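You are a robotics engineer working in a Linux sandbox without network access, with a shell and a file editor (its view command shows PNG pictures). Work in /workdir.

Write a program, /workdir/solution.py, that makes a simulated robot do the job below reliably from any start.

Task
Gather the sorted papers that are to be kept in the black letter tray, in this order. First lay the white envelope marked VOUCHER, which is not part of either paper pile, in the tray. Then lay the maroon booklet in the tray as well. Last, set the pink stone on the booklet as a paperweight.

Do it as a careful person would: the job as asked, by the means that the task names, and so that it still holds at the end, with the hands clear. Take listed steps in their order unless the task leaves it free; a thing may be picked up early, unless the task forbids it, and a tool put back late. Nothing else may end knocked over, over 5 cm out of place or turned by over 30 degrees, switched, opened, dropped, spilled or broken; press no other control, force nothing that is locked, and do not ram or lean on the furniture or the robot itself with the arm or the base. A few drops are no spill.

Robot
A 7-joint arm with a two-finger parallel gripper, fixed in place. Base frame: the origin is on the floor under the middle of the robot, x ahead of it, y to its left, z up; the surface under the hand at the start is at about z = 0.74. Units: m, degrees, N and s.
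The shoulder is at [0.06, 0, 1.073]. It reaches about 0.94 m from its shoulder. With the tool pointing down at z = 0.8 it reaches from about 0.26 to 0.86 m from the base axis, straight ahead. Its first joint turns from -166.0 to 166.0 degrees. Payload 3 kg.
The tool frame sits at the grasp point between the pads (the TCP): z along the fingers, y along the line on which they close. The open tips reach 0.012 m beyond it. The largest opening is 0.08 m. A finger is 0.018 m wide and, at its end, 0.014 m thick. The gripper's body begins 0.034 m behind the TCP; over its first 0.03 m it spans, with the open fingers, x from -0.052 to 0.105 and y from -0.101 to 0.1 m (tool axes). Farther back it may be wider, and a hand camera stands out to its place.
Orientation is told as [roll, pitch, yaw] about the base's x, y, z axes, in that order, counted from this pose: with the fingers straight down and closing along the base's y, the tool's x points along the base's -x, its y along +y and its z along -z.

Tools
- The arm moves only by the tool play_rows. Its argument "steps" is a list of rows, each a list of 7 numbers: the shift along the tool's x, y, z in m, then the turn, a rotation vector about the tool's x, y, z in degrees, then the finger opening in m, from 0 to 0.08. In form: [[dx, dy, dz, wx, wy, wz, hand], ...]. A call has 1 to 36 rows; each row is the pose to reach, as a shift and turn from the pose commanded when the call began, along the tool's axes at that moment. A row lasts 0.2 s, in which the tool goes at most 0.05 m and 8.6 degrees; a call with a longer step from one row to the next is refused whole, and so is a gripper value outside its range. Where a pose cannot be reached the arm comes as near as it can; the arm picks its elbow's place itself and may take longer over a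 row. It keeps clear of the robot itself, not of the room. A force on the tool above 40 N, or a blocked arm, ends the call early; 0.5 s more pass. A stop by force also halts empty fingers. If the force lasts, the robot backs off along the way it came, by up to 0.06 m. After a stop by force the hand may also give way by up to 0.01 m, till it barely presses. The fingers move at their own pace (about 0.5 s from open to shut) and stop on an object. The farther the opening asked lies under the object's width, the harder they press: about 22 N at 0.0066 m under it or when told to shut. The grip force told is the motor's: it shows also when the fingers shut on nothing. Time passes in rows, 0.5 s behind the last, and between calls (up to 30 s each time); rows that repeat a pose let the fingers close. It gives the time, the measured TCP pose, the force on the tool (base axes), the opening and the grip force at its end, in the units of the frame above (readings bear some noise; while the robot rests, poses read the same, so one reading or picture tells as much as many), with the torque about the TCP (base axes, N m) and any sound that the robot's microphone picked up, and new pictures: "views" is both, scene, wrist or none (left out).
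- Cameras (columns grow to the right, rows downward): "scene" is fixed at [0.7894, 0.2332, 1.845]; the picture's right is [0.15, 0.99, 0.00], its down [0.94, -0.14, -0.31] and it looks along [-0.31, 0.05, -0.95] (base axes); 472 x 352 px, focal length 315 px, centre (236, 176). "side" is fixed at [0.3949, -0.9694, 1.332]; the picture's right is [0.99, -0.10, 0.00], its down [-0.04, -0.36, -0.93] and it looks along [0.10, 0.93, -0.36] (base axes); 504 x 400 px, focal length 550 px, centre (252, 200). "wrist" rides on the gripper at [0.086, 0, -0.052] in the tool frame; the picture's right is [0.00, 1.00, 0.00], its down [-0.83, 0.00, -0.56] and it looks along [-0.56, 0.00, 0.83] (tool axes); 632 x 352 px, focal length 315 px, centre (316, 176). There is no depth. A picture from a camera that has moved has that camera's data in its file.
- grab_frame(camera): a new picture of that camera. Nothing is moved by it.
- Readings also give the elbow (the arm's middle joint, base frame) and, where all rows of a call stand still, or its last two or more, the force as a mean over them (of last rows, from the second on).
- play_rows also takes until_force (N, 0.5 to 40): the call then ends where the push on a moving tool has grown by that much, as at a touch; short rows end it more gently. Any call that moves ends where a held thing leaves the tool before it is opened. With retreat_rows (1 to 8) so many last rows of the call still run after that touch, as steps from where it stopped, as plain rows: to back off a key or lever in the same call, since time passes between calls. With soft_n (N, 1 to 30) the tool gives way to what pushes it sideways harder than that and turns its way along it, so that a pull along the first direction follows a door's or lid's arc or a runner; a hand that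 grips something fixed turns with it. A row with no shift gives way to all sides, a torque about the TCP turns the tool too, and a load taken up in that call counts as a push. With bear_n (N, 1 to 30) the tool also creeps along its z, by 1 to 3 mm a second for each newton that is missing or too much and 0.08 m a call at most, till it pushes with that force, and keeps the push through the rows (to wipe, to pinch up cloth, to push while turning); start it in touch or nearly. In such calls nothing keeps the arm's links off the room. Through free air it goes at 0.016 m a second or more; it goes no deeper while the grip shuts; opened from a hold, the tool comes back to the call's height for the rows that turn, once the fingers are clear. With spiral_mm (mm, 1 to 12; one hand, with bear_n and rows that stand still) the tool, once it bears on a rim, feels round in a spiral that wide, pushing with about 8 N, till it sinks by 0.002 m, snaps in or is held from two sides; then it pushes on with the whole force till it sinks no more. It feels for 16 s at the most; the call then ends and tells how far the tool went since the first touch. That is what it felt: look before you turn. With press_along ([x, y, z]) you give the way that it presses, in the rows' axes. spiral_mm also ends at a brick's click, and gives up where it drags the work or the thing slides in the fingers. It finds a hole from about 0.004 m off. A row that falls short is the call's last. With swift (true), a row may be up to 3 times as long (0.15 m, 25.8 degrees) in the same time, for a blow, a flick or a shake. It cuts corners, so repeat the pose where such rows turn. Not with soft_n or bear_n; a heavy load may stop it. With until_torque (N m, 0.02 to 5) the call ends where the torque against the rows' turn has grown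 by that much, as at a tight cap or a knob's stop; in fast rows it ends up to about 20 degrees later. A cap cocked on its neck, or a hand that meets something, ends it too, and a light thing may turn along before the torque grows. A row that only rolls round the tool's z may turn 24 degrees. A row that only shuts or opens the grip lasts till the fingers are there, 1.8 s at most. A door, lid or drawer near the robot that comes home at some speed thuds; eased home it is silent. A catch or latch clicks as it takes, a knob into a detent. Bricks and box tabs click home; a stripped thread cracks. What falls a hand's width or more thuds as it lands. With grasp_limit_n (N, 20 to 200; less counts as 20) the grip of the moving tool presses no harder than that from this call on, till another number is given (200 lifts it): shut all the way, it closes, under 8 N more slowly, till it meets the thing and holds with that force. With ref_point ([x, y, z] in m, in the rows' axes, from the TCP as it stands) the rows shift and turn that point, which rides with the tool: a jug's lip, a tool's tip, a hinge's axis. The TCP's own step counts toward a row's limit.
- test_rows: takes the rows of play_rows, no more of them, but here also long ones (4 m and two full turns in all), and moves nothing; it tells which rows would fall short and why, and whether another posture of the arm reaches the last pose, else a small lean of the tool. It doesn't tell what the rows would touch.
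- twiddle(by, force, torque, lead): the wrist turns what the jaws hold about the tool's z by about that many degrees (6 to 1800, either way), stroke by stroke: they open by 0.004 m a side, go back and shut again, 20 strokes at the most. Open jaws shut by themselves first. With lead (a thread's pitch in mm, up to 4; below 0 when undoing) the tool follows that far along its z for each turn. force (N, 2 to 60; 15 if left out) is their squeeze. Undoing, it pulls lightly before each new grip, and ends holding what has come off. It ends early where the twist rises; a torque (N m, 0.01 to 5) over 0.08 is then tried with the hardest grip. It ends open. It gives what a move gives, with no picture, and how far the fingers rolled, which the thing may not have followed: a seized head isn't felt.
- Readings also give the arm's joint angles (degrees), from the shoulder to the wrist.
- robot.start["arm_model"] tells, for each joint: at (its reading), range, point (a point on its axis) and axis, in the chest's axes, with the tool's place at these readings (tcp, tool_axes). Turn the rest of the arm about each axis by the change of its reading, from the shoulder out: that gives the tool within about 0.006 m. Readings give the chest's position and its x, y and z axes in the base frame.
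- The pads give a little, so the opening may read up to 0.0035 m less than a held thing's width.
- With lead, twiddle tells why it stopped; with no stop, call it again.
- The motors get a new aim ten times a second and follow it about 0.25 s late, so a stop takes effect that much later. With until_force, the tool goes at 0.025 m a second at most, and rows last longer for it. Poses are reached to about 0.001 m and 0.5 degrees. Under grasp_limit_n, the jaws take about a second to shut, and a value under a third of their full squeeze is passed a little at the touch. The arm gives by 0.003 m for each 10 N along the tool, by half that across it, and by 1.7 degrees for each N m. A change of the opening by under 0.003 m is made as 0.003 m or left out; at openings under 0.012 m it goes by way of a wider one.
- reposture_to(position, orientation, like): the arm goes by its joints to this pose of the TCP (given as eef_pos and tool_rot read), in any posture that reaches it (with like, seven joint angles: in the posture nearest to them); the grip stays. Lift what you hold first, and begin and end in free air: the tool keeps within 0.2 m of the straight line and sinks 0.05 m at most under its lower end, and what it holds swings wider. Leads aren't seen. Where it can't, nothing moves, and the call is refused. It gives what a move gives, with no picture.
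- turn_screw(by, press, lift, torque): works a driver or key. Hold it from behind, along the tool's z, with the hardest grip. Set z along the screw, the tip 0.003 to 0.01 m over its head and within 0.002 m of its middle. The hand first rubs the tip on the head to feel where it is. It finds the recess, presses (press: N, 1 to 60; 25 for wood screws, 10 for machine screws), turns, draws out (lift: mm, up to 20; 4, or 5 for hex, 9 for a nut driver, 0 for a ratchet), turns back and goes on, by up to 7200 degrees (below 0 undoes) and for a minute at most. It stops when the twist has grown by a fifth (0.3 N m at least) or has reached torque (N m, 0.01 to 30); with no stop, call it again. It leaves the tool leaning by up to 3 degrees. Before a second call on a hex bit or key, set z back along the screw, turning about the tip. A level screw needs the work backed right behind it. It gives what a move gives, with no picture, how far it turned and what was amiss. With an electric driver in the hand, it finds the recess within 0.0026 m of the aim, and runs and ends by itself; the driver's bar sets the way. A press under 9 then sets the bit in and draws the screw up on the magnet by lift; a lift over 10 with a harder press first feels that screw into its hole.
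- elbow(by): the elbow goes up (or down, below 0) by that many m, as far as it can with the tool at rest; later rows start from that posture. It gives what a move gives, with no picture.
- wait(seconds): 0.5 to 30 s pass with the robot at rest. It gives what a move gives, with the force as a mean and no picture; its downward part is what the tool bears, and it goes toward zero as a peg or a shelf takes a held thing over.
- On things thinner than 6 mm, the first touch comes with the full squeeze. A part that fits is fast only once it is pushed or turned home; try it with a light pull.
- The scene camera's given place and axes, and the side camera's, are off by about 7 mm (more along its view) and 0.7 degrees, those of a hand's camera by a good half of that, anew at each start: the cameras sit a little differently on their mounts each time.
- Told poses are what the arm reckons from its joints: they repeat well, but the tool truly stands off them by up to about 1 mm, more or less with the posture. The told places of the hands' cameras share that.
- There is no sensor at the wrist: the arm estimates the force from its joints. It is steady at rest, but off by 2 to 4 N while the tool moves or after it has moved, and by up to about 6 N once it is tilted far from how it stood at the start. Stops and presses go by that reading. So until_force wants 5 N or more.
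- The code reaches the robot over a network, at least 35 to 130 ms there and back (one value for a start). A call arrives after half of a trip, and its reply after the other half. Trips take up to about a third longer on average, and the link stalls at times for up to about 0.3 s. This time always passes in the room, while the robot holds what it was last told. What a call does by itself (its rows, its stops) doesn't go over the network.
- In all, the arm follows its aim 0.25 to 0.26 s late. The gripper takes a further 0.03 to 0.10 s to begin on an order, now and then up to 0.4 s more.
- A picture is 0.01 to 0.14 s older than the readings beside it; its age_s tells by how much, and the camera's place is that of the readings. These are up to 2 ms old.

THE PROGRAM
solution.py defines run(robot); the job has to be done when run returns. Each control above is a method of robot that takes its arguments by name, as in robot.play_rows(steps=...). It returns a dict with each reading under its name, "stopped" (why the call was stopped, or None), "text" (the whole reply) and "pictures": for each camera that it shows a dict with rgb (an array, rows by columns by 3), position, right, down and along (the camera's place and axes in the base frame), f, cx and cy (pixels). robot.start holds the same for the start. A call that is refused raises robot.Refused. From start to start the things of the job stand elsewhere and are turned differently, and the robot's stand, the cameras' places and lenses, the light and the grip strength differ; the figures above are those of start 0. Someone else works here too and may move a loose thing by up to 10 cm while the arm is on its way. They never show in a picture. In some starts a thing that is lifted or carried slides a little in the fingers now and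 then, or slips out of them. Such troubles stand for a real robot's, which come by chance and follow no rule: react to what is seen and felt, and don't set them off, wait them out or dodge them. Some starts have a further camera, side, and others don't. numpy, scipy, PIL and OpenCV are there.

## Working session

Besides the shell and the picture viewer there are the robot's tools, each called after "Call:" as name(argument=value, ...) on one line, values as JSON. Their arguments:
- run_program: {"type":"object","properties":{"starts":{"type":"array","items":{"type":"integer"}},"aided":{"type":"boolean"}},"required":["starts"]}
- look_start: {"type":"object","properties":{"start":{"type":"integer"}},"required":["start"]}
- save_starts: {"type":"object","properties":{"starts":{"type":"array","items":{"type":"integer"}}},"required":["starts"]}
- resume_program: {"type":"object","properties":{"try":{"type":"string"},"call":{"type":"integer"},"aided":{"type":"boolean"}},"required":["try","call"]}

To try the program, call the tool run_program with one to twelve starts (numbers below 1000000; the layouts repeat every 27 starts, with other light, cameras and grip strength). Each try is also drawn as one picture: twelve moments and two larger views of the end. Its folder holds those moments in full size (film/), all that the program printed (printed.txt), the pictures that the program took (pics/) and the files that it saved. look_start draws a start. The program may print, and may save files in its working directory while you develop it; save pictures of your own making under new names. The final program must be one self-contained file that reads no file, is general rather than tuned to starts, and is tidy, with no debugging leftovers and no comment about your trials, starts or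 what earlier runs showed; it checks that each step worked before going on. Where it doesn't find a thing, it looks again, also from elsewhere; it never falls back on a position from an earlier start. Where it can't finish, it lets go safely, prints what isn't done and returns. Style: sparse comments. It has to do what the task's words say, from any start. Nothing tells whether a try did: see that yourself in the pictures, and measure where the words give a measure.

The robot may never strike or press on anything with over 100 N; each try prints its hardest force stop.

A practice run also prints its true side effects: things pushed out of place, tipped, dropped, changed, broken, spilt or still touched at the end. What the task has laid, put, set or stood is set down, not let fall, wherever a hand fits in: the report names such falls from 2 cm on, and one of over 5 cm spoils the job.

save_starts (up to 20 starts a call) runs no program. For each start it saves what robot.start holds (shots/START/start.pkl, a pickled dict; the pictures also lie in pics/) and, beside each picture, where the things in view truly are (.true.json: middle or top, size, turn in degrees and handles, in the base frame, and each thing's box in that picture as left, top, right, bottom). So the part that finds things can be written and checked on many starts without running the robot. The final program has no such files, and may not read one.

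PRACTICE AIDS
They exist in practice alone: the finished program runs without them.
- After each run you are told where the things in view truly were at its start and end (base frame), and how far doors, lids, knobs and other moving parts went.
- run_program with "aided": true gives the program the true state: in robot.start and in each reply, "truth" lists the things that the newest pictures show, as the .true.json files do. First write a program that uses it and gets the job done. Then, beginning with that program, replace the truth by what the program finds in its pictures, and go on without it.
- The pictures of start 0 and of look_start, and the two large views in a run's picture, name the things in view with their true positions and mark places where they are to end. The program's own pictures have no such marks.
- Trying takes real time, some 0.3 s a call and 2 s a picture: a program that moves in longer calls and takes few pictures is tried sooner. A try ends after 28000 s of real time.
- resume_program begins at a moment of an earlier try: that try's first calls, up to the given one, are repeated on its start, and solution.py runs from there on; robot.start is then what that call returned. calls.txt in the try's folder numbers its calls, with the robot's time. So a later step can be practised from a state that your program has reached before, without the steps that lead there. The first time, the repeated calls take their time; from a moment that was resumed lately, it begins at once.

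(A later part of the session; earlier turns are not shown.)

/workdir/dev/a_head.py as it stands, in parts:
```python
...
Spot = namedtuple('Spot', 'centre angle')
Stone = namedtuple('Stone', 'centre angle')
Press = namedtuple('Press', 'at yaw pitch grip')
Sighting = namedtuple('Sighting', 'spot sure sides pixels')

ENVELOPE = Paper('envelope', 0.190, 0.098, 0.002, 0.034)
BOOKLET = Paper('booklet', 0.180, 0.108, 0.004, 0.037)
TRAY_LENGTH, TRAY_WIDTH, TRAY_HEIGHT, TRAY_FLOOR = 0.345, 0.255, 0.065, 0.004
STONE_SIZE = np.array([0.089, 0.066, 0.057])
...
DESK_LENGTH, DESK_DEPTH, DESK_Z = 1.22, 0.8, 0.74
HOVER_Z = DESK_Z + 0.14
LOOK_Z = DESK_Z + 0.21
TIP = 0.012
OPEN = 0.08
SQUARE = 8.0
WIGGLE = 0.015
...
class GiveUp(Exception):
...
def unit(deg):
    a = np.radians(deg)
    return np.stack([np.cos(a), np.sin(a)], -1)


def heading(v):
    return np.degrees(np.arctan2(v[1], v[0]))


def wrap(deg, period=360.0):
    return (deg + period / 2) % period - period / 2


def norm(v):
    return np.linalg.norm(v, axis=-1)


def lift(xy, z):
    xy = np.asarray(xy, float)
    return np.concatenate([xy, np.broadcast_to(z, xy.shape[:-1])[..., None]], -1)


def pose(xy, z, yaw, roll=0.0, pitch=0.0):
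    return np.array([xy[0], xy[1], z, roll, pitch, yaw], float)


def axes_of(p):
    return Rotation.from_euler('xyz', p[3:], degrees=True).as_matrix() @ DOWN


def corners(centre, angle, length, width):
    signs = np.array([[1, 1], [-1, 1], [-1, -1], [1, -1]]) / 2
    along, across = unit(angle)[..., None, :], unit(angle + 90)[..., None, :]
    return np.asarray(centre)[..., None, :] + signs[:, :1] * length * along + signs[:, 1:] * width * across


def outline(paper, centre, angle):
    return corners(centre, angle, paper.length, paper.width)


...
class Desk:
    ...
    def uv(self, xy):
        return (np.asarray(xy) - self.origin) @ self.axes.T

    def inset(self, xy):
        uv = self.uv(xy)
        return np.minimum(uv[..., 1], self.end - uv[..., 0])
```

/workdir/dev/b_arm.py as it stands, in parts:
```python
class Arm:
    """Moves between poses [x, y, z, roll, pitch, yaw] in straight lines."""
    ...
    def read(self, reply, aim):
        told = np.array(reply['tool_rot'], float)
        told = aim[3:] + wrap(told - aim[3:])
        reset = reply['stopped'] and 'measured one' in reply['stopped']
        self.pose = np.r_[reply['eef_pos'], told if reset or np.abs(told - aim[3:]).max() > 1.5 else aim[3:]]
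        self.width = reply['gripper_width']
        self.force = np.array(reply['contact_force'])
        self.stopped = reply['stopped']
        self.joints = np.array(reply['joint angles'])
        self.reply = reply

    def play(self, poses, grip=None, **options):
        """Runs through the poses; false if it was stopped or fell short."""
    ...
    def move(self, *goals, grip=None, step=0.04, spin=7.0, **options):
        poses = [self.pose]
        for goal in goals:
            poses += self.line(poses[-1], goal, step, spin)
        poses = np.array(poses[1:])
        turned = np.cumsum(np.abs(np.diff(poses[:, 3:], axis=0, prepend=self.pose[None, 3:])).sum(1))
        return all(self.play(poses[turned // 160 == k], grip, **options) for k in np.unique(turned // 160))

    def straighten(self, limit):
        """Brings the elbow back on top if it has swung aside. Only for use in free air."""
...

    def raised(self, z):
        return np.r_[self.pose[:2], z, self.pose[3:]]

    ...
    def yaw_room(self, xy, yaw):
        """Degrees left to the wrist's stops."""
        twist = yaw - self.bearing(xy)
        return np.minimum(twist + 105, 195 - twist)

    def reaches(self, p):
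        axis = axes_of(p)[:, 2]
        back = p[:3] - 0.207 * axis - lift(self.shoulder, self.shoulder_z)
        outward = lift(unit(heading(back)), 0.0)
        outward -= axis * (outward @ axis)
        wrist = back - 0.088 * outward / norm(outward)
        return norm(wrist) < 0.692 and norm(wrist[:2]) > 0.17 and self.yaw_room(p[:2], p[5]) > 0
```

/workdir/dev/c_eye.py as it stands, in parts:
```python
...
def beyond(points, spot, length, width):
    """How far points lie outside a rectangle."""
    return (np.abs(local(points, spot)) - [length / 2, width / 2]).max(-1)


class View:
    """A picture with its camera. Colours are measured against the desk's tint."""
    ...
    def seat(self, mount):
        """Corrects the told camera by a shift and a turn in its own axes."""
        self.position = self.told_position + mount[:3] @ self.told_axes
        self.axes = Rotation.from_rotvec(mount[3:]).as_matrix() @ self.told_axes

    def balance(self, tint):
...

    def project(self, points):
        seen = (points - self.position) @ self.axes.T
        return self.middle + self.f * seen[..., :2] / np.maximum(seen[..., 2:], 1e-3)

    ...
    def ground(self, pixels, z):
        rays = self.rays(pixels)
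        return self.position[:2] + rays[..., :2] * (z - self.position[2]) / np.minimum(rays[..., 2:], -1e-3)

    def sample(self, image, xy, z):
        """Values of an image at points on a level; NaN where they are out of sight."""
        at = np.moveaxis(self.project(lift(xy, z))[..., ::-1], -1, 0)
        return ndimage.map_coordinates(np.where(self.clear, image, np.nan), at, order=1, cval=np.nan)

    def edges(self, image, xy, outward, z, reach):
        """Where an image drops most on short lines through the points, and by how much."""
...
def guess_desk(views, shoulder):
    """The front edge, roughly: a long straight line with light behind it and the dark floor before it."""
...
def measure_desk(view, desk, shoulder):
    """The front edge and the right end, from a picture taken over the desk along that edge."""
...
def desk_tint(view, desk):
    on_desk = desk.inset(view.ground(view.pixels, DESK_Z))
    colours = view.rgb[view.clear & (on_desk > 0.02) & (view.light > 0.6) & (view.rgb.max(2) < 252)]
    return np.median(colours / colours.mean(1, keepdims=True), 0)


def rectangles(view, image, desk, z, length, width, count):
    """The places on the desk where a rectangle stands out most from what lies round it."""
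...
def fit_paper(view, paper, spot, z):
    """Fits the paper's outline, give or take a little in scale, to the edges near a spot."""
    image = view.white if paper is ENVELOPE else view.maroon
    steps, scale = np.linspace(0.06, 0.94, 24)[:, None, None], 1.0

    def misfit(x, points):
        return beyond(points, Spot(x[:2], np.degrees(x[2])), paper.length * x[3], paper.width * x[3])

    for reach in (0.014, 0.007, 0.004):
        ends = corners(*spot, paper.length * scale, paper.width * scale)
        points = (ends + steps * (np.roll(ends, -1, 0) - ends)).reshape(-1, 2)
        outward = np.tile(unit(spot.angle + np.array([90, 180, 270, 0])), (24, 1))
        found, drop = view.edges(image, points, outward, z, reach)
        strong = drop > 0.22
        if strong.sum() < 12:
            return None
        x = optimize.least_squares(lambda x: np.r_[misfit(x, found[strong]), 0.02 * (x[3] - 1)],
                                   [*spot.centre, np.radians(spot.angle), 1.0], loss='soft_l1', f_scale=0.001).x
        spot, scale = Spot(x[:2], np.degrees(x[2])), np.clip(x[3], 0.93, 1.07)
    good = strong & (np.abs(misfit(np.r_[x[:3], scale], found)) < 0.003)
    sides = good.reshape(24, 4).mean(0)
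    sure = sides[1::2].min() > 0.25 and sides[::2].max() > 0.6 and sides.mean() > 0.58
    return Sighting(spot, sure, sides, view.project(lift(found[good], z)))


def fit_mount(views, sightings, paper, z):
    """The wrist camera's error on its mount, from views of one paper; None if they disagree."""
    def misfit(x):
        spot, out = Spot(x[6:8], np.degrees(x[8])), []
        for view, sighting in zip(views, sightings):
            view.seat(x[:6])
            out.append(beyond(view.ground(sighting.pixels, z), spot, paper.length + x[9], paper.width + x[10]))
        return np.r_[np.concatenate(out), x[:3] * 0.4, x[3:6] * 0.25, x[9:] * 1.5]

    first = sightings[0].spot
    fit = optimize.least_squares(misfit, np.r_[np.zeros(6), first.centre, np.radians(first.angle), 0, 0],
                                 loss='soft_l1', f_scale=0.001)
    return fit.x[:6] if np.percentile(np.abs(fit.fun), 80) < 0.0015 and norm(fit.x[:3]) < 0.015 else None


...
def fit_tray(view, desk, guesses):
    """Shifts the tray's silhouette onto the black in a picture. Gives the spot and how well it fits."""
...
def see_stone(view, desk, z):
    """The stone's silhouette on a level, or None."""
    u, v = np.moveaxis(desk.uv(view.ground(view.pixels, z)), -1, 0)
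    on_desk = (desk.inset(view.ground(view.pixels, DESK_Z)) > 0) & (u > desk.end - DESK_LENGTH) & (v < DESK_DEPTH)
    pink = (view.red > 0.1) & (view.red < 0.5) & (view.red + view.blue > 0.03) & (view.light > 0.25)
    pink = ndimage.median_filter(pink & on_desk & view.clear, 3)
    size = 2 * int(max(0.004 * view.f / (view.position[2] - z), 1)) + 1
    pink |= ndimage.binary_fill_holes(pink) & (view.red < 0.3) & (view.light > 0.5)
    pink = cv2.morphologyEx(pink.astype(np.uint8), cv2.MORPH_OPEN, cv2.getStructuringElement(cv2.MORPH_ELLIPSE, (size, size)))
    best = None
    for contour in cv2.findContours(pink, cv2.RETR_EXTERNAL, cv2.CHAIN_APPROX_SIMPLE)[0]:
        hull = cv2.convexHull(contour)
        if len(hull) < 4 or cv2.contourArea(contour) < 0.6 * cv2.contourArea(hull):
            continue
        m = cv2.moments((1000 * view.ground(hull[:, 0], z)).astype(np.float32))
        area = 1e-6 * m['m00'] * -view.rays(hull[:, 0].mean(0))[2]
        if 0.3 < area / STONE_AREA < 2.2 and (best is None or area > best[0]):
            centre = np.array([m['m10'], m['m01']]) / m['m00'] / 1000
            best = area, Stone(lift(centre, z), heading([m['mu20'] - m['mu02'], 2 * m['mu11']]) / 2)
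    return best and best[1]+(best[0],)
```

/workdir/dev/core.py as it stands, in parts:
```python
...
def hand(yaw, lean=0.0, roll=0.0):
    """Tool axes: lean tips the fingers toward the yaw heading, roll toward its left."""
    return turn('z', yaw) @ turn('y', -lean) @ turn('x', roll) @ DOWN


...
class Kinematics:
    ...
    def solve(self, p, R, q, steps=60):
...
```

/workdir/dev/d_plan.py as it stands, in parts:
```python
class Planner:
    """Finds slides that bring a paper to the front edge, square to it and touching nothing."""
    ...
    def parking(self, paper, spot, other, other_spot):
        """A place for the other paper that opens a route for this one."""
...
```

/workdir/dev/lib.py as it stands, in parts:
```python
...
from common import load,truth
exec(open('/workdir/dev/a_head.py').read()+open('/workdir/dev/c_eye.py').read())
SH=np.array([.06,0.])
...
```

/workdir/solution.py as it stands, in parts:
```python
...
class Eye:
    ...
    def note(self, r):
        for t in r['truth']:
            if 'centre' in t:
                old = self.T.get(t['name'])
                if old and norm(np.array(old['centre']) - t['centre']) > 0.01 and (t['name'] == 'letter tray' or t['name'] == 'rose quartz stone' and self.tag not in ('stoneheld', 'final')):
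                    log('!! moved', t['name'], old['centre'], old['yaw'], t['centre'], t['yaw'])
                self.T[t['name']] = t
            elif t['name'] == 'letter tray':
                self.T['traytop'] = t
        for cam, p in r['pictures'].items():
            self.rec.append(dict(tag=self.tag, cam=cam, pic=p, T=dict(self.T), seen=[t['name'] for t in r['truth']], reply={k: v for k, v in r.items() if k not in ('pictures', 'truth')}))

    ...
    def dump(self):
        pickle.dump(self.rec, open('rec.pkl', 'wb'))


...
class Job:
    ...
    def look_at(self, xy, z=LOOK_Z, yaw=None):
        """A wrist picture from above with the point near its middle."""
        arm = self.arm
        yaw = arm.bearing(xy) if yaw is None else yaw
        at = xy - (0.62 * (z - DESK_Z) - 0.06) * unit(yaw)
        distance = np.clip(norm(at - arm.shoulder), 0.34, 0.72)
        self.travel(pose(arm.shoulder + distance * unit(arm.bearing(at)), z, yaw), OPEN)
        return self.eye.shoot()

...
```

```bash
cd /workdir && python3 - <<'E'
s=open('dev/c_eye.py').read()
s=s.replace("return best and best[1]+(best[0],)","return best and best[1]")
open('dev/c_eye.py','w').write(s)

s=open('dev/b_arm.py').read()
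s=s.replace("        self.reply = reply\n","")
a=s.index("        try:\n            before"); b=s.index("    def raised")
s=s[:a]+'''        try:
            reply = self.robot.reposture_to(position=here[:3].tolist(), orientation=wrap(here[3:]).tolist(),
                                            like=[float(a) for a in like])
        except self.robot.Refused:
            return
        self.read(reply, here)

    def travel(self, goal, grip=None):
        """Goes to a pose with an empty hand, well above the things on the desk."""
        if self.pose[2] < HOVER_Z - 0.02:
            self.move(self.raised(HOVER_Z))
        self.straighten(25)
        for _ in range(2):
            arrived = self.move(np.r_[goal[:2], max(goal[2], HOVER_Z), goal[3:]], grip=grip)
            self.straighten(40 if arrived else 0)
            if arrived:
                return goal[2] >= HOVER_Z or self.move(goal)
        return False

'''+s[b:]
a=s.index("    def reaches")
s=s[:a]+'''    def wrist(self, p):
        """Where the wrist is, from the shoulder."""
        axis = axes_of(p)[:, 2]
        back = p[:3] - 0.207 * axis - lift(self.shoulder, self.shoulder_z)
        outward = lift(unit(heading(back)), 0.0)
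        outward -= axis * (outward @ axis)
        return back - 0.088 * outward / norm(outward)

    def reaches(self, p):
        wrist = self.wrist(p)
        return norm(wrist) < 0.692 and norm(wrist[:2]) > 0.17 and self.yaw_room(p[:2], p[5]) > 0
'''
open('dev/b_arm.py','w').write(s)
E
cat > dev/c_scout.py <<'E'


class Scout:
    """Finds the desk and the things on it, moving the hand's camera as needed."""

    def __init__(self, robot, arm):
        self.robot, self.arm = robot, arm
        self.mount = np.zeros(6)
        self.tint = self.desk = self.tray = self.stone = None
        self.spots = {}

    def wrist(self):
        view = View(self.robot.grab_frame(camera='wrist')['pictures']['wrist'], self.arm.width)
        view.seat(self.mount)
        if self.tint is not None:
            view.balance(self.tint)
        return view

    def scene(self):
        view = View(self.robot.grab_frame(camera='scene')['pictures']['scene'])
        if self.desk:
            view.balance(desk_tint(view, self.desk))
        return view

    def look_at(self, xy, z=LOOK_Z, yaw=None):
        """A wrist picture from above with the point near its middle."""
        arm, desk = self.arm, self.desk
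        yaw = arm.bearing(xy) if yaw is None else yaw
        for pitch in (0, 10, 20, 30):
            camera = axes_of(pose([0, 0], 0, 0, pitch=pitch)) @ CAMERA
            at = xy - (camera[0] + (z + camera[2] - DESK_Z) * np.tan(np.radians(30 - pitch))) * unit(yaw)
            if norm(at - arm.shoulder) > 0.34:
                break
        at = arm.shoulder + np.clip(norm(at - arm.shoulder), 0.34, 0.68) * unit(arm.bearing(at))
        at = desk.at(np.clip(desk.uv(at), [desk.end - DESK_LENGTH + 0.2, -1], [desk.end - 0.04, 1]))
        arm.travel(pose(at, z, yaw, pitch=pitch), OPEN)
        return self.wrist()

    def leads(self, last_seen, spot_in):
        """Places worth a close look: where a thing was last seen, then whatever wider views suggest."""
        if last_seen is not None:
            yield last_seen
            yield from spot_in(self.look_at(last_seen, HIGH_Z))
        yield from spot_in(self.scene())
        for v, z in ((0.17, HIGH_Z), (0.45, HIGH_Z), (0.15, LOOK_Z)):
            for u in np.arange(0.15, DESK_LENGTH, 0.22):
                yield from spot_in(self.look_at(self.desk.at([self.desk.end - u, v]), z))
            yield from spot_in(self.scene())

    def survey(self):
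        arm, views = self.arm, []
        for bearing in (15, -20, 50):
            arm.travel(pose(arm.shoulder + 0.42 * unit(bearing), HIGH_Z, bearing - 80), OPEN)
            views += [self.wrist(), self.scene()]
            rough = guess_desk(views, arm.shoulder)
            if rough:
                arm.travel(pose(rough.at([0.36, 0.15]), HIGH_Z, rough.yaw))
                along_edge = self.wrist()
                self.desk = measure_desk(along_edge, rough, arm.shoulder)
            if self.desk:
                break
        else:
            raise GiveUp("the desk's edge was not found")
        self.tint = desk_tint(along_edge, self.desk)
        self.calibrate()
        along_edge.seat(self.mount)
        along_edge.balance(self.tint)
        self.desk = measure_desk(along_edge, self.desk, arm.shoulder) or self.desk
        self.find_tray()
        seen = self.paper(along_edge, ENVELOPE)
        if seen:
            self.spots[ENVELOPE] = seen.spot

    def calibrate(self):
        """Looks at the booklet from several sides to learn how the camera sits on the hand."""
        for _ in range(3):
            centre = self.find(BOOKLET).centre
            views = [self.look_at(centre, z, self.arm.bearing(centre) + twist)
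                     for twist, z in ((-50, LOOK_Z - 0.03), (20, HIGH_Z), (80, LOOK_Z), (140, LOOK_Z - 0.03))]
            pairs = [(view, seen) for view in views for seen in [self.paper(view, BOOKLET)] if seen and seen.sure]
            mount = fit_mount(pairs, BOOKLET, DESK_Z + BOOKLET.thick / 2) if len(pairs) > 2 else None
            if mount is not None:
                self.mount = mount
                return

    def in_tray(self, points, margin=0.0):
        return self.tray is not None and beyond(points, self.tray, TRAY_LENGTH, TRAY_WIDTH).max() < -margin

    def paper(self, view, paper):
        """The best sighting of a paper in a view, or None."""
        sightings = []
        for spot in rectangles(view, view.shows(paper), self.desk, DESK_Z, paper.length, paper.width, 3):
            seen = fit_paper(view, paper, spot, DESK_Z + paper.thick + TRAY_FLOOR * self.in_tray(spot.centre))
            if seen and seen.support > 0.3 and self.desk.uv(seen.spot.centre)[1] < CLUTTER:
                sightings.append(seen)
        return max(sightings, key=lambda seen: (seen.sure, seen.support), default=None)

    def find(self, paper):
        def spot_in(view):
            seen = self.paper(view, paper)
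            return [seen.spot.centre] if seen else []

        for xy in self.leads(self.spots[paper].centre if paper in self.spots else None, spot_in):
            for attempt in range(4):
                u, v = self.desk.uv(xy)
                if attempt == 0 and v < 0.06 and u > 0.3:
                    view = self.look_at(self.desk.at([u, 0.07]), yaw=self.desk.yaw)
                else:
                    view = self.look_at(xy, yaw=self.arm.bearing(xy) + (0, 0, 70, 140)[attempt])
                seen = self.paper(view, paper)
                if seen is None:
                    break
                if seen.sure and norm(seen.spot.centre - xy) < 0.08:
                    self.spots[paper] = seen.spot
                    return seen.spot
                xy = seen.spot.centre
        raise GiveUp(f'the {paper.name} was not found')

    def still_there(self, paper):
        """False if the hand's camera shows that a paper has left its spot."""
        view, spot = self.wrist(), self.spots[paper]
        points = np.concatenate([corners(*spot, k * paper.length, j * paper.width)
                                 for k in (0.2, 0.5, 0.85) for j in (0.25, 0.75)])
        return (view.sample(view.shows(paper), points, DESK_Z + paper.thick) < 0.3).mean() < 0.12

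    def find_tray(self):
        def spot_in(view):
            black = view.black * (self.desk.inset(view.ground(view.pixels, DESK_Z)) > 0)
            return [s.centre for s in rectangles(view, black, self.desk, DESK_Z + 0.02, TRAY_LENGTH, TRAY_WIDTH, 1)]

        for xy in self.leads(self.tray and self.tray.centre, spot_in):
            for _ in range(3):
                view = self.look_at(xy, DESK_Z + 0.40)
                spot, share, _ = fit_tray(view, self.desk, [Spot(xy, angle) for angle in range(0, 360, 45)])
                if share < 0.68:
                    break
                if norm(spot.centre - xy) < 0.05:
                    self.tray = spot
                    return spot
                xy = spot.centre
        raise GiveUp('the tray was not found')

    def look_down_on(self, centre, side):
        arm = self.arm
        bearing = arm.bearing(centre[:2])
        yaw = bearing + (165 if norm(centre[:2] - arm.shoulder) > 0.55 else 30)
        at = centre[:2] + 0.06 * unit(yaw) + side * unit(yaw + 90)
        arm.travel(pose(at, max(centre[2] + 0.13, HOVER_Z + 0.04), yaw, pitch=32), OPEN)
        return self.wrist()

    def find_stone(self):
        def spot_in(view):
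            seen = see_stone(view, self.desk, DESK_Z + 0.05)
            return [seen.centre[:2]] if seen else []

        for xy in self.leads(self.stone and self.stone.centre[:2], spot_in):
            aim = lift(xy, DESK_Z + 0.05)
            for _ in range(4):
                views = [self.look_down_on(aim, side) for side in (0.06, -0.06)]
                seen = [see_stone(view, self.desk, aim[2]) for view in views]
                if not any(seen):
                    break
                if not all(seen):
                    aim = (seen[0] or seen[1]).centre
                    continue
                centre, miss = crossing([view.position for view in views], [stone.centre for stone in seen])
                if miss > 0.004 or not DESK_Z + 0.015 < centre[2] < DESK_Z + 0.12:
                    aim = seen[1].centre
                elif norm(centre[:2] - aim[:2]) > 0.025:
                    aim = centre
                else:
                    self.stone = Stone(centre, heading(sum(unit(2 * stone.angle) for stone in seen)) / 2)
                    return self.stone
        raise GiveUp('the stone was not found')
E
python3 - <<'E'
s=open('/workdir/dev/c_eye.py').read()
s=s.replace("""    def project(self, points):""","""    def shows(self, paper):
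        return self.white if paper is ENVELOPE else self.maroon

    def project(self, points):""")
s=s.replace("    image = view.white if paper is ENVELOPE else view.maroon\n","")
s=s.replace("view.edges(image, points, outward, z, reach)","view.edges(view.shows(paper), points, outward, z, reach)")
s=s.replace("Sighting(spot, sure, sides, ","Sighting(spot, sure, sides.mean(), ")
s=s.replace("def fit_mount(views, sightings, paper, z):","def fit_mount(pairs, paper, z):").replace("in zip(views, sightings):","in pairs:").replace("first = sightings[0].spot","first = pairs[0][1].spot")
s+='''

def crossing(origins, targets):
    """Where lines of sight meet, and by how much they miss that point."""
    rays = np.subtract(targets, origins)
    across = [np.eye(3) - np.outer(ray, ray) / (ray @ ray) for ray in rays]
    point = np.linalg.solve(sum(across), sum(a @ o for a, o in zip(across, origins)))
    return point, norm(across[0] @ (point - origins[0]))
'''
open('/workdir/dev/c_eye.py','w').write(s)
s=open('/workdir/dev/a_head.py').read()
s=s.replace("spot sure sides pixels","spot sure support pixels").replace("TIP = 0.012\n","HIGH_Z = DESK_Z + 0.31\nCLUTTER = 0.40\nCAMERA = np.array([0.086, 0.0, -0.052])\nTIP = 0.012\n")
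open('/workdir/dev/a_head.py','w').write(s)
E
cat > dev/e_job.py <<'E'


class Job:
    def __init__(self, robot):
        self.arm = Arm(robot)
        self.scout = Scout(robot, self.arm)
        self.todo = ['the envelope is not in the tray', 'the booklet is not in the tray',
                     'the stone is not on the booklet']

    def do(self):
        self.scout.survey()
        for paper in (ENVELOPE, BOOKLET):
            self.file(paper)
            self.todo.pop(0)
        self.weigh_down()
        self.todo.pop(0)

    def file(self, paper):
        scout, desk = self.scout, self.scout.desk
        other = BOOKLET if paper is ENVELOPE else ENVELOPE
        for _ in range(40):
            spot = scout.find(paper)
            if scout.in_tray(outline(paper, *spot)):
                return
            if self.graspable(paper, spot):
                depth = self.take(paper, spot)
                if depth:
                    self.deliver(paper, depth)
                continue
            planner = Planner(self.arm, desk, scout.tray)
            others = [outline(other, *scout.spots[other])] if paper is ENVELOPE else []
            route = planner.route(paper, spot, others)
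            if route:
                place, turn, goal = route
                if place is not None:
                    self.stroke(planner, paper, place)
                elif turn:
                    self.stroke(planner, paper, spot.centre, turn)
                else:
                    short = 0.008 if norm(goal - spot.centre) > 0.04 else 0.0
                    self.stroke(planner, paper, goal + short * desk.axes[1])
                continue
            place = planner.parking(paper, spot, other, scout.find(other)) if others else None
            if place is None:
                raise GiveUp(f'there is no free way to slide the {paper.name} to the edge')
            self.stroke(planner, other, place)
            scout.find(other)
        raise GiveUp(f'the {paper.name} could not be moved')

    def stroke(self, planner, paper, goal, turn=0.0):
        """Presses the fingertips on a paper and drags it to the goal, or turns it in place."""
        arm, scout = self.arm, self.scout
        spot = scout.spots[paper]
        twist = np.clip(turn * (1.4 if paper is ENVELOPE else 1.05), -60, 60)
        press = planner.press(paper, spot, goal, bool(turn), twist)
        if press is None:
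            raise GiveUp(f'the {paper.name} is out of reach')
        if not arm.travel(pose(press.at, HOVER_Z, press.yaw, pitch=press.pitch), press.grip):
            return
        if not scout.still_there(paper):
            return
        top = DESK_Z + paper.thick + TIP
        arm.move(arm.raised(top + 0.014))
        arm.move(arm.raised(top - 0.008), step=0.005, until_force=6)
        bear = dict(bear_n=14 if turn else 10, press_along=(axes_of(arm.pose).T @ [0, 0, -1]).tolist())
        arm.play([arm.pose] * 4, **bear)
        start = arm.pose
        if turn:
            # A paper only turns with the fingers while it also slides.
            rows = 6 * int(np.ceil(abs(twist) / 11))
            yaws = start[5] + twist * np.arange(1, rows + 1) / rows
            sway = WIGGLE * np.sin(np.arange(1, rows + 1) * np.pi / 3)
            arm.play([pose(start[:2] + s * unit(yaw), start[2], yaw) for s, yaw in zip(sway, yaws)], **bear)
        else:
            arm.move(start + np.r_[goal - spot.centre, 0, 0, 0, 0], step=0.012, **bear)
        scout.spots[paper] = Spot(spot.centre + arm.pose[:2] - start[:2], spot.angle)
        arm.move(arm.raised(start[2] + 0.01), arm.raised(HOVER_Z))

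    def overhang(self, paper, spot):
        return paper.width / 2 - self.scout.desk.uv(spot.centre)[1]

    def graspable(self, paper, spot):
        desk = self.scout.desk
        return (abs(wrap(spot.angle - desk.yaw, 180)) < SQUARE
                and self.overhang(paper, spot) > paper.overhang - 0.005
                and 0.35 < desk.uv(spot.centre)[0] < desk.end - 0.09)

    def take(self, paper, spot):
        """Pinches the overhanging side with a level hand and lifts. Gives the grip's depth, or None."""
        arm, scout = self.arm, self.scout
        yaw = scout.desk.yaw + wrap(spot.angle - scout.desk.yaw, 180)
        inward = unit(yaw + 90)
        depth = min(self.overhang(paper, spot) - TIP - 0.007, 0.018)
        at = spot.centre - (paper.width / 2 - depth) * inward
        before = at - 0.06 * inward
        z = DESK_Z + paper.thick / 2 + 0.0005
        if not arm.move(pose(before, z + 0.16, yaw, 45), grip=0.04) or not scout.still_there(paper):
            return None
        if not arm.move(pose(before, z + 0.06, yaw, 90), pose(before, z, yaw, 90)):
            return None
        arm.move(pose(at, z, yaw, 90), step=0.01, until_force=8)
        arm.play([arm.pose] * 2, grip=0.0)
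        if arm.width < HELD:
            arm.play([arm.pose] * 2, grip=0.04)
            arm.move(pose(before, z, yaw, 90), pose(before, z + 0.16, yaw, 45), step=0.02)
            return None
        arm.move(pose(at, z + 0.02, yaw, 90), pose(at + 0.02 * inward, z + 0.09, yaw, 45),
                 pose(at + 0.13 * inward, z + 0.10, yaw, 45), step=0.02, spin=5)
        scout.spots[paper] = Spot(arm.pose[:2], spot.angle)
        return depth if arm.width > HELD else None

    def deliver(self, paper, depth):
        """Lays the held paper in the tray, or back on the desk if something is in the way."""
        arm, scout, tray = self.arm, self.scout, self.scout.tray
        home, home_yaw = arm.pose[:2] - 0.06 * unit(arm.pose[5] + 90), arm.pose[5]
        yaw = scout.desk.yaw + 135 + wrap(tray.angle - 90 - scout.desk.yaw - 135, 180)
        floor = DESK_Z + TRAY_FLOOR + (ENVELOPE.thick if paper is BOOKLET else 0)
        if not self.lay(paper, depth, tray.centre - 0.005 * unit(yaw + 90), yaw, floor):
            if arm.width > HELD:
                self.lay(paper, depth, home, home_yaw, DESK_Z)
            last = scout.spots[paper]
            scout.find_tray()

    def lay(self, paper, depth, near_edge, yaw, floor):
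        """Stands the far edge on the floor and lets the near edge down on the lower finger."""
        arm, spots = self.arm, self.scout.spots
        ahead, lean = unit(yaw + 90), np.sqrt(0.5)
        reach = paper.width - depth
        at = near_edge + (paper.width - reach * lean) * ahead
        z = floor + 0.002 + reach * lean
        arrived = (arm.move(arm.raised(CARRY_Z), pose(at, CARRY_Z, yaw, 45), step=0.03, spin=6)
                   and arm.width > HELD)
        if arrived:
            arm.move(pose(at, z, yaw, 45), step=0.01, until_force=6)
        spots[paper] = Spot(arm.pose[:2], arm.pose[5])
        if not arrived or arm.pose[2] > z + 0.015:
            return False
        for grip in (0.02, 0.05, OPEN):
            arm.play([arm.pose] * 2, grip=grip)
        at = near_edge + ((OPEN / 2 - TIP) * lean + 0.004) * ahead
        z = floor + 0.007 + (TIP + OPEN / 2 + 0.014) * lean
        arm.move(pose(at, z, yaw, 45), step=0.005, until_force=8)
        at = at - 0.016 * ahead
        arm.move(pose(at, z, yaw, 45), step=0.004, until_force=8)
        arm.move(pose(at, CARRY_Z, yaw, 45))
        spots[paper] = Spot(near_edge + paper.width / 2 * ahead, yaw)
        return True

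    def weigh_down(self):
        scout = self.scout
        for _ in range(8):
            booklet = scout.spots[BOOKLET]
            stone = scout.find_stone()
            grasp = self.pick_stone(stone)
            if grasp is None:
                continue
            placed = self.set_stone(stone, grasp, lift(booklet.centre, DESK_Z + TRAY_FLOOR + 0.006), True)
            if not placed and self.arm.width > 0.03 and self.arm.grip == 0:
                self.set_stone(stone, grasp, stone.centre - [0, 0, STONE_SIZE[2] / 2], False)
            booklet = scout.find(BOOKLET)
            seen = see_stone(scout.wrist(), scout.desk, DESK_Z + 0.01 + STONE_SIZE[2] / 2)
            if placed and seen and beyond(seen.centre[:2], booklet, BOOKLET.length, BOOKLET.width) < -0.025:
                return
            scout.find_tray()
        raise GiveUp('the stone could not be set on the booklet')

    def pick_stone(self, stone):
        """Grips the stone across its narrow side. Gives the hand's pose at the grip, or None."""
        arm, scout = self.arm, self.scout
        bearing = arm.bearing(stone.centre[:2])
        yaw = bearing + 105 + wrap(stone.angle - bearing - 105, 180)
        options = [pose(stone.centre, stone.centre[2], yaw, pitch=pitch) for pitch in (0, 10, 20, 25, 30, 35)]
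        aim = next((p for p in options if arm.reaches(p)), options[-1])
        _, across, axis = np.c_[axes_of(aim).T, np.zeros((3, 3))]
        if not arm.travel(aim - 0.08 * axis, OPEN):
            return None
        seen = see_stone(scout.wrist(), scout.desk, stone.centre[2])
        if seen is None or norm(seen.centre - stone.centre) > 0.01:
            return None
        aim += across * (across[:3] @ (seen.centre - stone.centre)) / 2
        arm.move(aim - 0.05 * axis, step=0.02)
        arm.move(aim - 0.007 * axis, step=0.008, until_force=6)
        if norm(arm.pose[:3] - aim[:3]) < 0.016:
            arm.play([arm.pose] * 2, grip=0.0)
            if arm.width > 0.04:
                return arm.pose
            arm.play([arm.pose] * 2, grip=OPEN)
        arm.move(aim - 0.08 * axis, step=0.02)
        return None

    def set_stone(self, stone, grasp, target, turn):
        """Carries the stone upright to stand on the target point, and lets go once it touches."""
        arm = self.arm
        offset = grasp[:3] - stone.centre + [0, 0, STONE_SIZE[2] / 2]

        def held_at(change):
            turned = Rotation.from_euler('z', change, degrees=True).apply(offset)
            return np.r_[target + turned, grasp[3:5], grasp[5] + change]

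        def strain(change):
            p = held_at(change)
            body = corners(p[:2], p[5], 0.1, 0.204)
            rim = beyond(body, self.scout.tray, TRAY_LENGTH, TRAY_WIDTH).max()
            return (abs(change) / 400 + 5 * max(0.3 - norm(arm.wrist(p)[:2]), 0) + 10 * max(rim + 0.02, 0)
                    + 10 * (not arm.reaches(p)) + 10 * (arm.yaw_room(p[:2], p[5]) < 10))

        goal = held_at(min(range(-180, 181, 10), key=strain) if turn else 0)
        carry = max(HOVER_Z, grasp[2] + 0.04)
        inward = -0.02 * unit(arm.bearing(arm.pose[:2]))
        held = (arm.move(arm.raised(arm.pose[2] + 0.02), np.r_[arm.pose[:2] + inward, carry, arm.pose[3:]], step=0.015)
                and arm.move(np.r_[goal[:2], carry, goal[3:]], step=0.025, spin=6) and arm.width > 0.04)
        if held:
            arm.move(arm.raised(goal[2] - 0.012), step=0.008, until_force=6)
        self.scout.stone = Stone(arm.pose[:3], stone.angle)
        if not held or arm.pose[2] > goal[2] + (0.02 if arm.stopped else 0.0):
            return False
        arm.play([arm.pose] * 3, grip=OPEN)
        arm.move(arm.pose - 0.07 * np.r_[axes_of(arm.pose)[:, 2], 0, 0, 0], step=0.015)
        return True

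    def let_go(self):
        arm = self.arm
        if arm.grip == 0 and arm.width > HELD:
            arm.move(arm.raised(DESK_Z + 0.02), step=0.01, until_force=6)
        arm.play([arm.pose] * 3, grip=OPEN)
        arm.move(arm.raised(max(arm.pose[2], LOOK_Z)), step=0.02)


def run(robot):
    job = Job(robot)
    try:
        job.do()
    except (GiveUp, robot.Refused) as reason:
        job.let_go()
        print(f'Not done ({reason}):', '; '.join(job.todo))
E
sed -i 's/^TIP = 0.012/CARRY_Z = DESK_Z + TRAY_HEIGHT + 0.095\nHELD = 0.0005\nTIP = 0.012/' dev/a_head.py
cat > dev/f_trace.py <<'E'


# ---- development tracing (not part of the final file) ----
import pickle, inspect, traceback
LOG = open('log.txt', 'w')
np.set_printoptions(suppress=True, linewidth=200, precision=3)
def log(*a):
    print('  ' * len(STACK), *a, file=LOG, flush=True)
STACK, REC, T, JOB = [], [], {}, []
NAMES = {'voucher envelope': 'envelope', 'maroon booklet': 'booklet', 'letter tray': 'tray', 'rose quartz stone': 'stone'}

class Spy:
    def __init__(self, robot):
        self._r, self.start, self.Refused, self.n, self.last = robot, robot.start, robot.Refused, 0, robot.start
        self.note(robot.start, 'start')
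    def note(self, r, name):
        for t in r.get('truth') or []:
            if 'centre' in t:
                old = T.get(t['name'])
                if old and t['name'] in NAMES and (norm(np.array(old['centre']) - t['centre']) > 0.003 or t.get('tilt') != old.get('tilt')):
                    log('~', NAMES[t['name']], np.subtract(t['centre'], old['centre']), round(wrap(t['yaw'] - old['yaw'])), 'z', t['centre'][2], 'tilt', t.get('tilt'), '#%d' % self.n)
                elif old and norm(np.array(old['centre']) - t['centre']) > 0.005: log('~~', t['name'], np.subtract(t['centre'], old['centre']))
                T[t['name']] = t
            elif t['name'] == 'letter tray':
                T['traytop'] = t
        if name != 'grab_frame': self.last = r
        if r.get('stopped') and 'grown' not in r['stopped'] and not ('until' in self.kw and '40 N' not in r['stopped']): log('STOP', '#%d' % self.n, r['stopped'][:150])
        if 'sound' in r.get('text', '').lower() or 'thud' in r.get('text', ''): log('SOUND', [l for l in r['text'].split('\n') if 'sound' in l.lower() or 'thud' in l])
        for cam, p in (r.get('pictures') or {}).items():
            REC.append(dict(tag=STACK[-1] if STACK else 'start', stack=list(STACK), cam=cam, pic=p, T=dict(T), n=self.n, mount=JOB[0].scout.mount if JOB else None,
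                            seen=[t['name'] for t in r.get('truth') or []], reply={k: v for k, v in self.last.items() if k not in ('pictures', 'truth')}))
    kw = ''
    def __getattr__(self, name):
        def call(**kw):
            self.kw = ' '.join(kw)
            r = getattr(self._r, name)(**kw); self.n += 1
            self.note(r, name)
            return r
        return call

def tspot(n):
    if n == 'tray': t = T.get('traytop'); return t and Spot(np.array(t['top'][:2]), t['yaw'] + 270)
    t = T.get({v: k for k, v in NAMES.items()}[n])
    return t and Spot(np.array(t['centre'][:3 if n == 'stone' else 2]), t['yaw'] + (0 if n == 'envelope' else 90))

def show(x):
    d = JOB[0].scout.desk
    if isinstance(x, Paper): return x.name
    if isinstance(x, (Spot, Stone)): return f'{d.uv(x.centre[:2])} {wrap(x.angle - d.yaw, 180):.0f}'
    if isinstance(x, np.ndarray) and len(x) == 2: return str(d.uv(x))
    if isinstance(x, (float, np.floating)): return f'{x:.3f}'
    return '' if isinstance(x, Planner) else str(x)

def trace(cls, name, enter=False):
    f = getattr(cls, name)
    def g(self, *a):
        if enter: log(name, *map(show, a))
        STACK.append(name); n0 = len(REC)
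        try: r = f(self, *a)
        finally: STACK.pop()
        arm, extra = JOB[0].arm, ''
        if name.startswith('find'):
            t = tspot(a[0].name if a else name[5:])
            if t: extra = f'err {(1000 * (r.centre - t.centre)).round(1)} {wrap(r.angle - t.angle, 360 if name == "find_tray" else 180):.1f}'
            extra += f' pics {len(REC) - n0}'
        if name == 'calibrate': extra = f'{self.mount[:3] * 1000} {np.degrees(self.mount[3:])} pics {len(REC) - n0}'
        if name == 'survey' and 'rose quartz stone' in T:
            st = T['rose quartz stone']; extra = f"desk yaw {self.desk.yaw:.2f} stone uv {self.desk.uv(st['centre'][:2]) - [self.desk.end, 0]}"
        if name in ('take', 'lay', 'pick_stone', 'set_stone'): extra = f'w {arm.width} q {arm.joints.round()}'
        if not (name == 'still_there' and r) and not (name == 'stroke'): log(name, *([] if enter else map(show, a[:1])), '->', show(r), extra, '#%d' % arm.robot.n)
        return r
    setattr(cls, name, g)
for n in ('survey', 'calibrate', 'find', 'find_tray', 'find_stone', 'still_there'): trace(Scout, n)
for n in ('take', 'lay', 'pick_stone', 'set_stone', 'let_go'): trace(Job, n)
trace(Job, 'stroke', True)
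_do = Job.do
def do(self):
    JOB.append(self); _do(self)
Job.do = do
_run = run
def run(robot):
    try: _run(Spy(robot))
    finally: pickle.dump(REC, open('rec.pkl', 'wb'))
E
cat > dev/build.sh <<'E'
#!/bin/sh
cd /workdir/dev
cat a_head.py b_arm.py c_eye.py c_scout.py d_plan.py e_job.py $1 > ../solution.py
E
chmod +x dev/build.sh; dev/build.sh f_trace.py; python3 -c "import solution"; rm -f log.txt; df -h /workdir | tail -1
```

```text
/dev/vda        252G  2.0G   80G   3% /
```

Call:
run_program(starts=[8,11,26], aided=true)

```text
start 8: the program ran to its end; ended at 280 s after 168 calls; force stops 0; side effects: none; picture: runs/011_start8/film.png
truly, at the start (base frame, m): voucher envelope middle [0.699, -0.047, 0.741], turned -95.0 degrees; letter tray top [0.278, 0.37, 0.744], turned 138.0 degrees; maroon booklet middle [0.552, 0.117, 0.742], turned 79.0 degrees; rose quartz stone middle [0.312, 0.746, 0.803], turned -40.0 degrees; letter tray middle [0.278, 0.37, 0.772], turned 138.0 degrees; note sheet middle [0.418, 0.612, 0.74], its own corners [[0.33, 0.631, 0.74], [0.366, 0.538, 0.74], [0.506, 0.592, 0.74], [0.47, 0.685, 0.74]], 100% lying open; navy box lid middle [0.219, 0.737, 0.759], turned -47.0 degrees; dried starfish middle [0.205, 0.762, 0.783], turned 3.0 degrees
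truly, at the end (base frame, m): voucher envelope middle [0.248, 0.341, 0.745], turned 138.0 degrees; letter tray top [0.278, 0.37, 0.744], turned 138.0 degrees; maroon booklet middle [0.243, 0.333, 0.747], turned -132.0 degrees; rose quartz stone middle [0.241, 0.334, 0.778], turned -42.0 degrees; letter tray middle [0.278, 0.37, 0.772], turned 138.0 degrees; note sheet middle [0.418, 0.612, 0.74], its own corners [[0.33, 0.631, 0.74], [0.366, 0.538, 0.74], [0.506, 0.592, 0.74], [0.47, 0.685, 0.74]], 100% lying open
truly, parts that move: button of the front black pen slides from 0 (shut) to 6 (open) mm: -0 at the start, -0 to -0 on the way, -0 at the end; button of the side black pen slides from 0 (shut) to 6 (open) mm: -0 at the start, -0 to -0 on the way, -0 at the end; button of the blue pen slides from 0 (shut) to 6 (open) mm: -0 at the start, -0 to -0 on the way, -0 at the end; top pages of the notebook turns from 0 (shut) to 178 (open) degrees: -0 at the start, -0 to -0 on the way, -0 at the end; near louvred closet door turns from 0 (shut) to 75 (open) degrees: 0 at the start, 0 to 0 on the way, 0 at the end

start 11: the program ran to its end; ended at 300 s after 175 calls; force stops 0; side effects: none; picture: runs/011_start11/film.png
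truly, at the start (base frame, m): voucher envelope middle [0.713, 0.004, 0.741], turned -124.0 degrees; letter tray top [0.358, 0.421, 0.744], turned 155.0 degrees; maroon booklet middle [0.654, 0.192, 0.742], turned -55.0 degrees; rose quartz stone middle [0.348, 0.782, 0.803], turned -40.0 degrees; letter tray middle [0.358, 0.421, 0.773], turned 155.0 degrees; navy box lid middle [0.254, 0.772, 0.759], turned -47.0 degrees; dried starfish middle [0.24, 0.797, 0.783], turned 3.0 degrees
truly, at the end (base frame, m): voucher envelope middle [0.341, 0.386, 0.745], turned 155.0 degrees; letter tray top [0.358, 0.421, 0.744], turned 155.0 degrees; maroon booklet middle [0.336, 0.378, 0.747], turned 64.0 degrees; rose quartz stone middle [0.337, 0.376, 0.778], turned -32.0 degrees; letter tray middle [0.358, 0.421, 0.772], turned 155.0 degrees; note sheet middle [0.454, 0.647, 0.74], its own corners [[0.366, 0.667, 0.74], [0.402, 0.574, 0.74], [0.542, 0.627, 0.74], [0.506, 0.721, 0.74]], 100% lying open
truly, parts that move: button of the front black pen slides from 0 (shut) to 6 (open) mm: -0 at the start, -0 to -0 on the way, -0 at the end; button of the side black pen slides from 0 (shut) to 6 (open) mm: -0 at the start, -0 to -0 on the way, -0 at the end; button of the blue pen slides from 0 (shut) to 6 (open) mm: -0 at the start, -0 to -0 on the way, -0 at the end; top pages of the notebook turns from 0 (shut) to 178 (open) degrees: -0 at the start, -0 to -0 on the way, -0 at the end; near louvred closet door turns from 0 (shut) to 75 (open) degrees: 0 at the start, 0 to 0 on the way, 0 at the end

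start 26: the program ran to its end; ended at 259 s after 152 calls; force stops 0; side effects: none; picture: runs/011_start26/film.png
truly, at the start (base frame, m): voucher envelope middle [0.854, -0.084, 0.741], turned 137.0 degrees; letter tray top [0.411, 0.253, 0.744], turned -147.0 degrees; maroon booklet middle [0.704, 0.112, 0.742], turned 116.0 degrees; rose quartz stone middle [0.383, 0.746, 0.803], turned -40.0 degrees; letter tray middle [0.411, 0.253, 0.772], turned -147.0 degrees; note sheet middle [0.489, 0.612, 0.74], its own corners [[0.401, 0.632, 0.74], [0.437, 0.538, 0.74], [0.577, 0.592, 0.74], [0.541, 0.685, 0.74]], 100% lying open; navy box lid middle [0.289, 0.737, 0.759], turned -47.0 degrees; dried starfish middle [0.275, 0.762, 0.783], turned 3.0 degrees; navy keepsake box middle [0.289, 0.737, 0.755], turned -47.0 degrees
truly, at the end (base frame, m): voucher envelope middle [0.385, 0.295, 0.745], turned -149.0 degrees; letter tray top [0.411, 0.253, 0.744], turned -147.0 degrees; maroon booklet middle [0.381, 0.301, 0.747], turned 120.0 degrees; rose quartz stone middle [0.381, 0.3, 0.778], turned -50.0 degrees; letter tray middle [0.411, 0.253, 0.772], turned -147.0 degrees; note sheet middle [0.489, 0.612, 0.74], its own corners [[0.401, 0.632, 0.74], [0.437, 0.538, 0.74], [0.577, 0.592, 0.74], [0.541, 0.685, 0.74]], 100% lying open
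truly, parts that move: button of the front black pen slides from 0 (shut) to 6 (open) mm: -0 at the start, -0 to -0 on the way, -0 at the end; button of the rear black pen slides from 0 (shut) to 6 (open) mm: -0 at the start, -0 to -0 on the way, -0 at the end; button of the side black pen slides from 0 (shut) to 6 (open) mm: -0 at the start, -0 to -0 on the way, -0 at the end; button of the blue pen slides from 0 (shut) to 6 (open) mm: -0 at the start, -0 to -0 on the way, -0 at the end; top pages of the notebook turns from 0 (shut) to 178 (open) degrees: -0 at the start, -0 to -0 on the way, -0 at the end; near louvred closet door turns from 0 (shut) to 75 (open) degrees: 0 at the start, 0 to 0 on the way, 0 at the end
```

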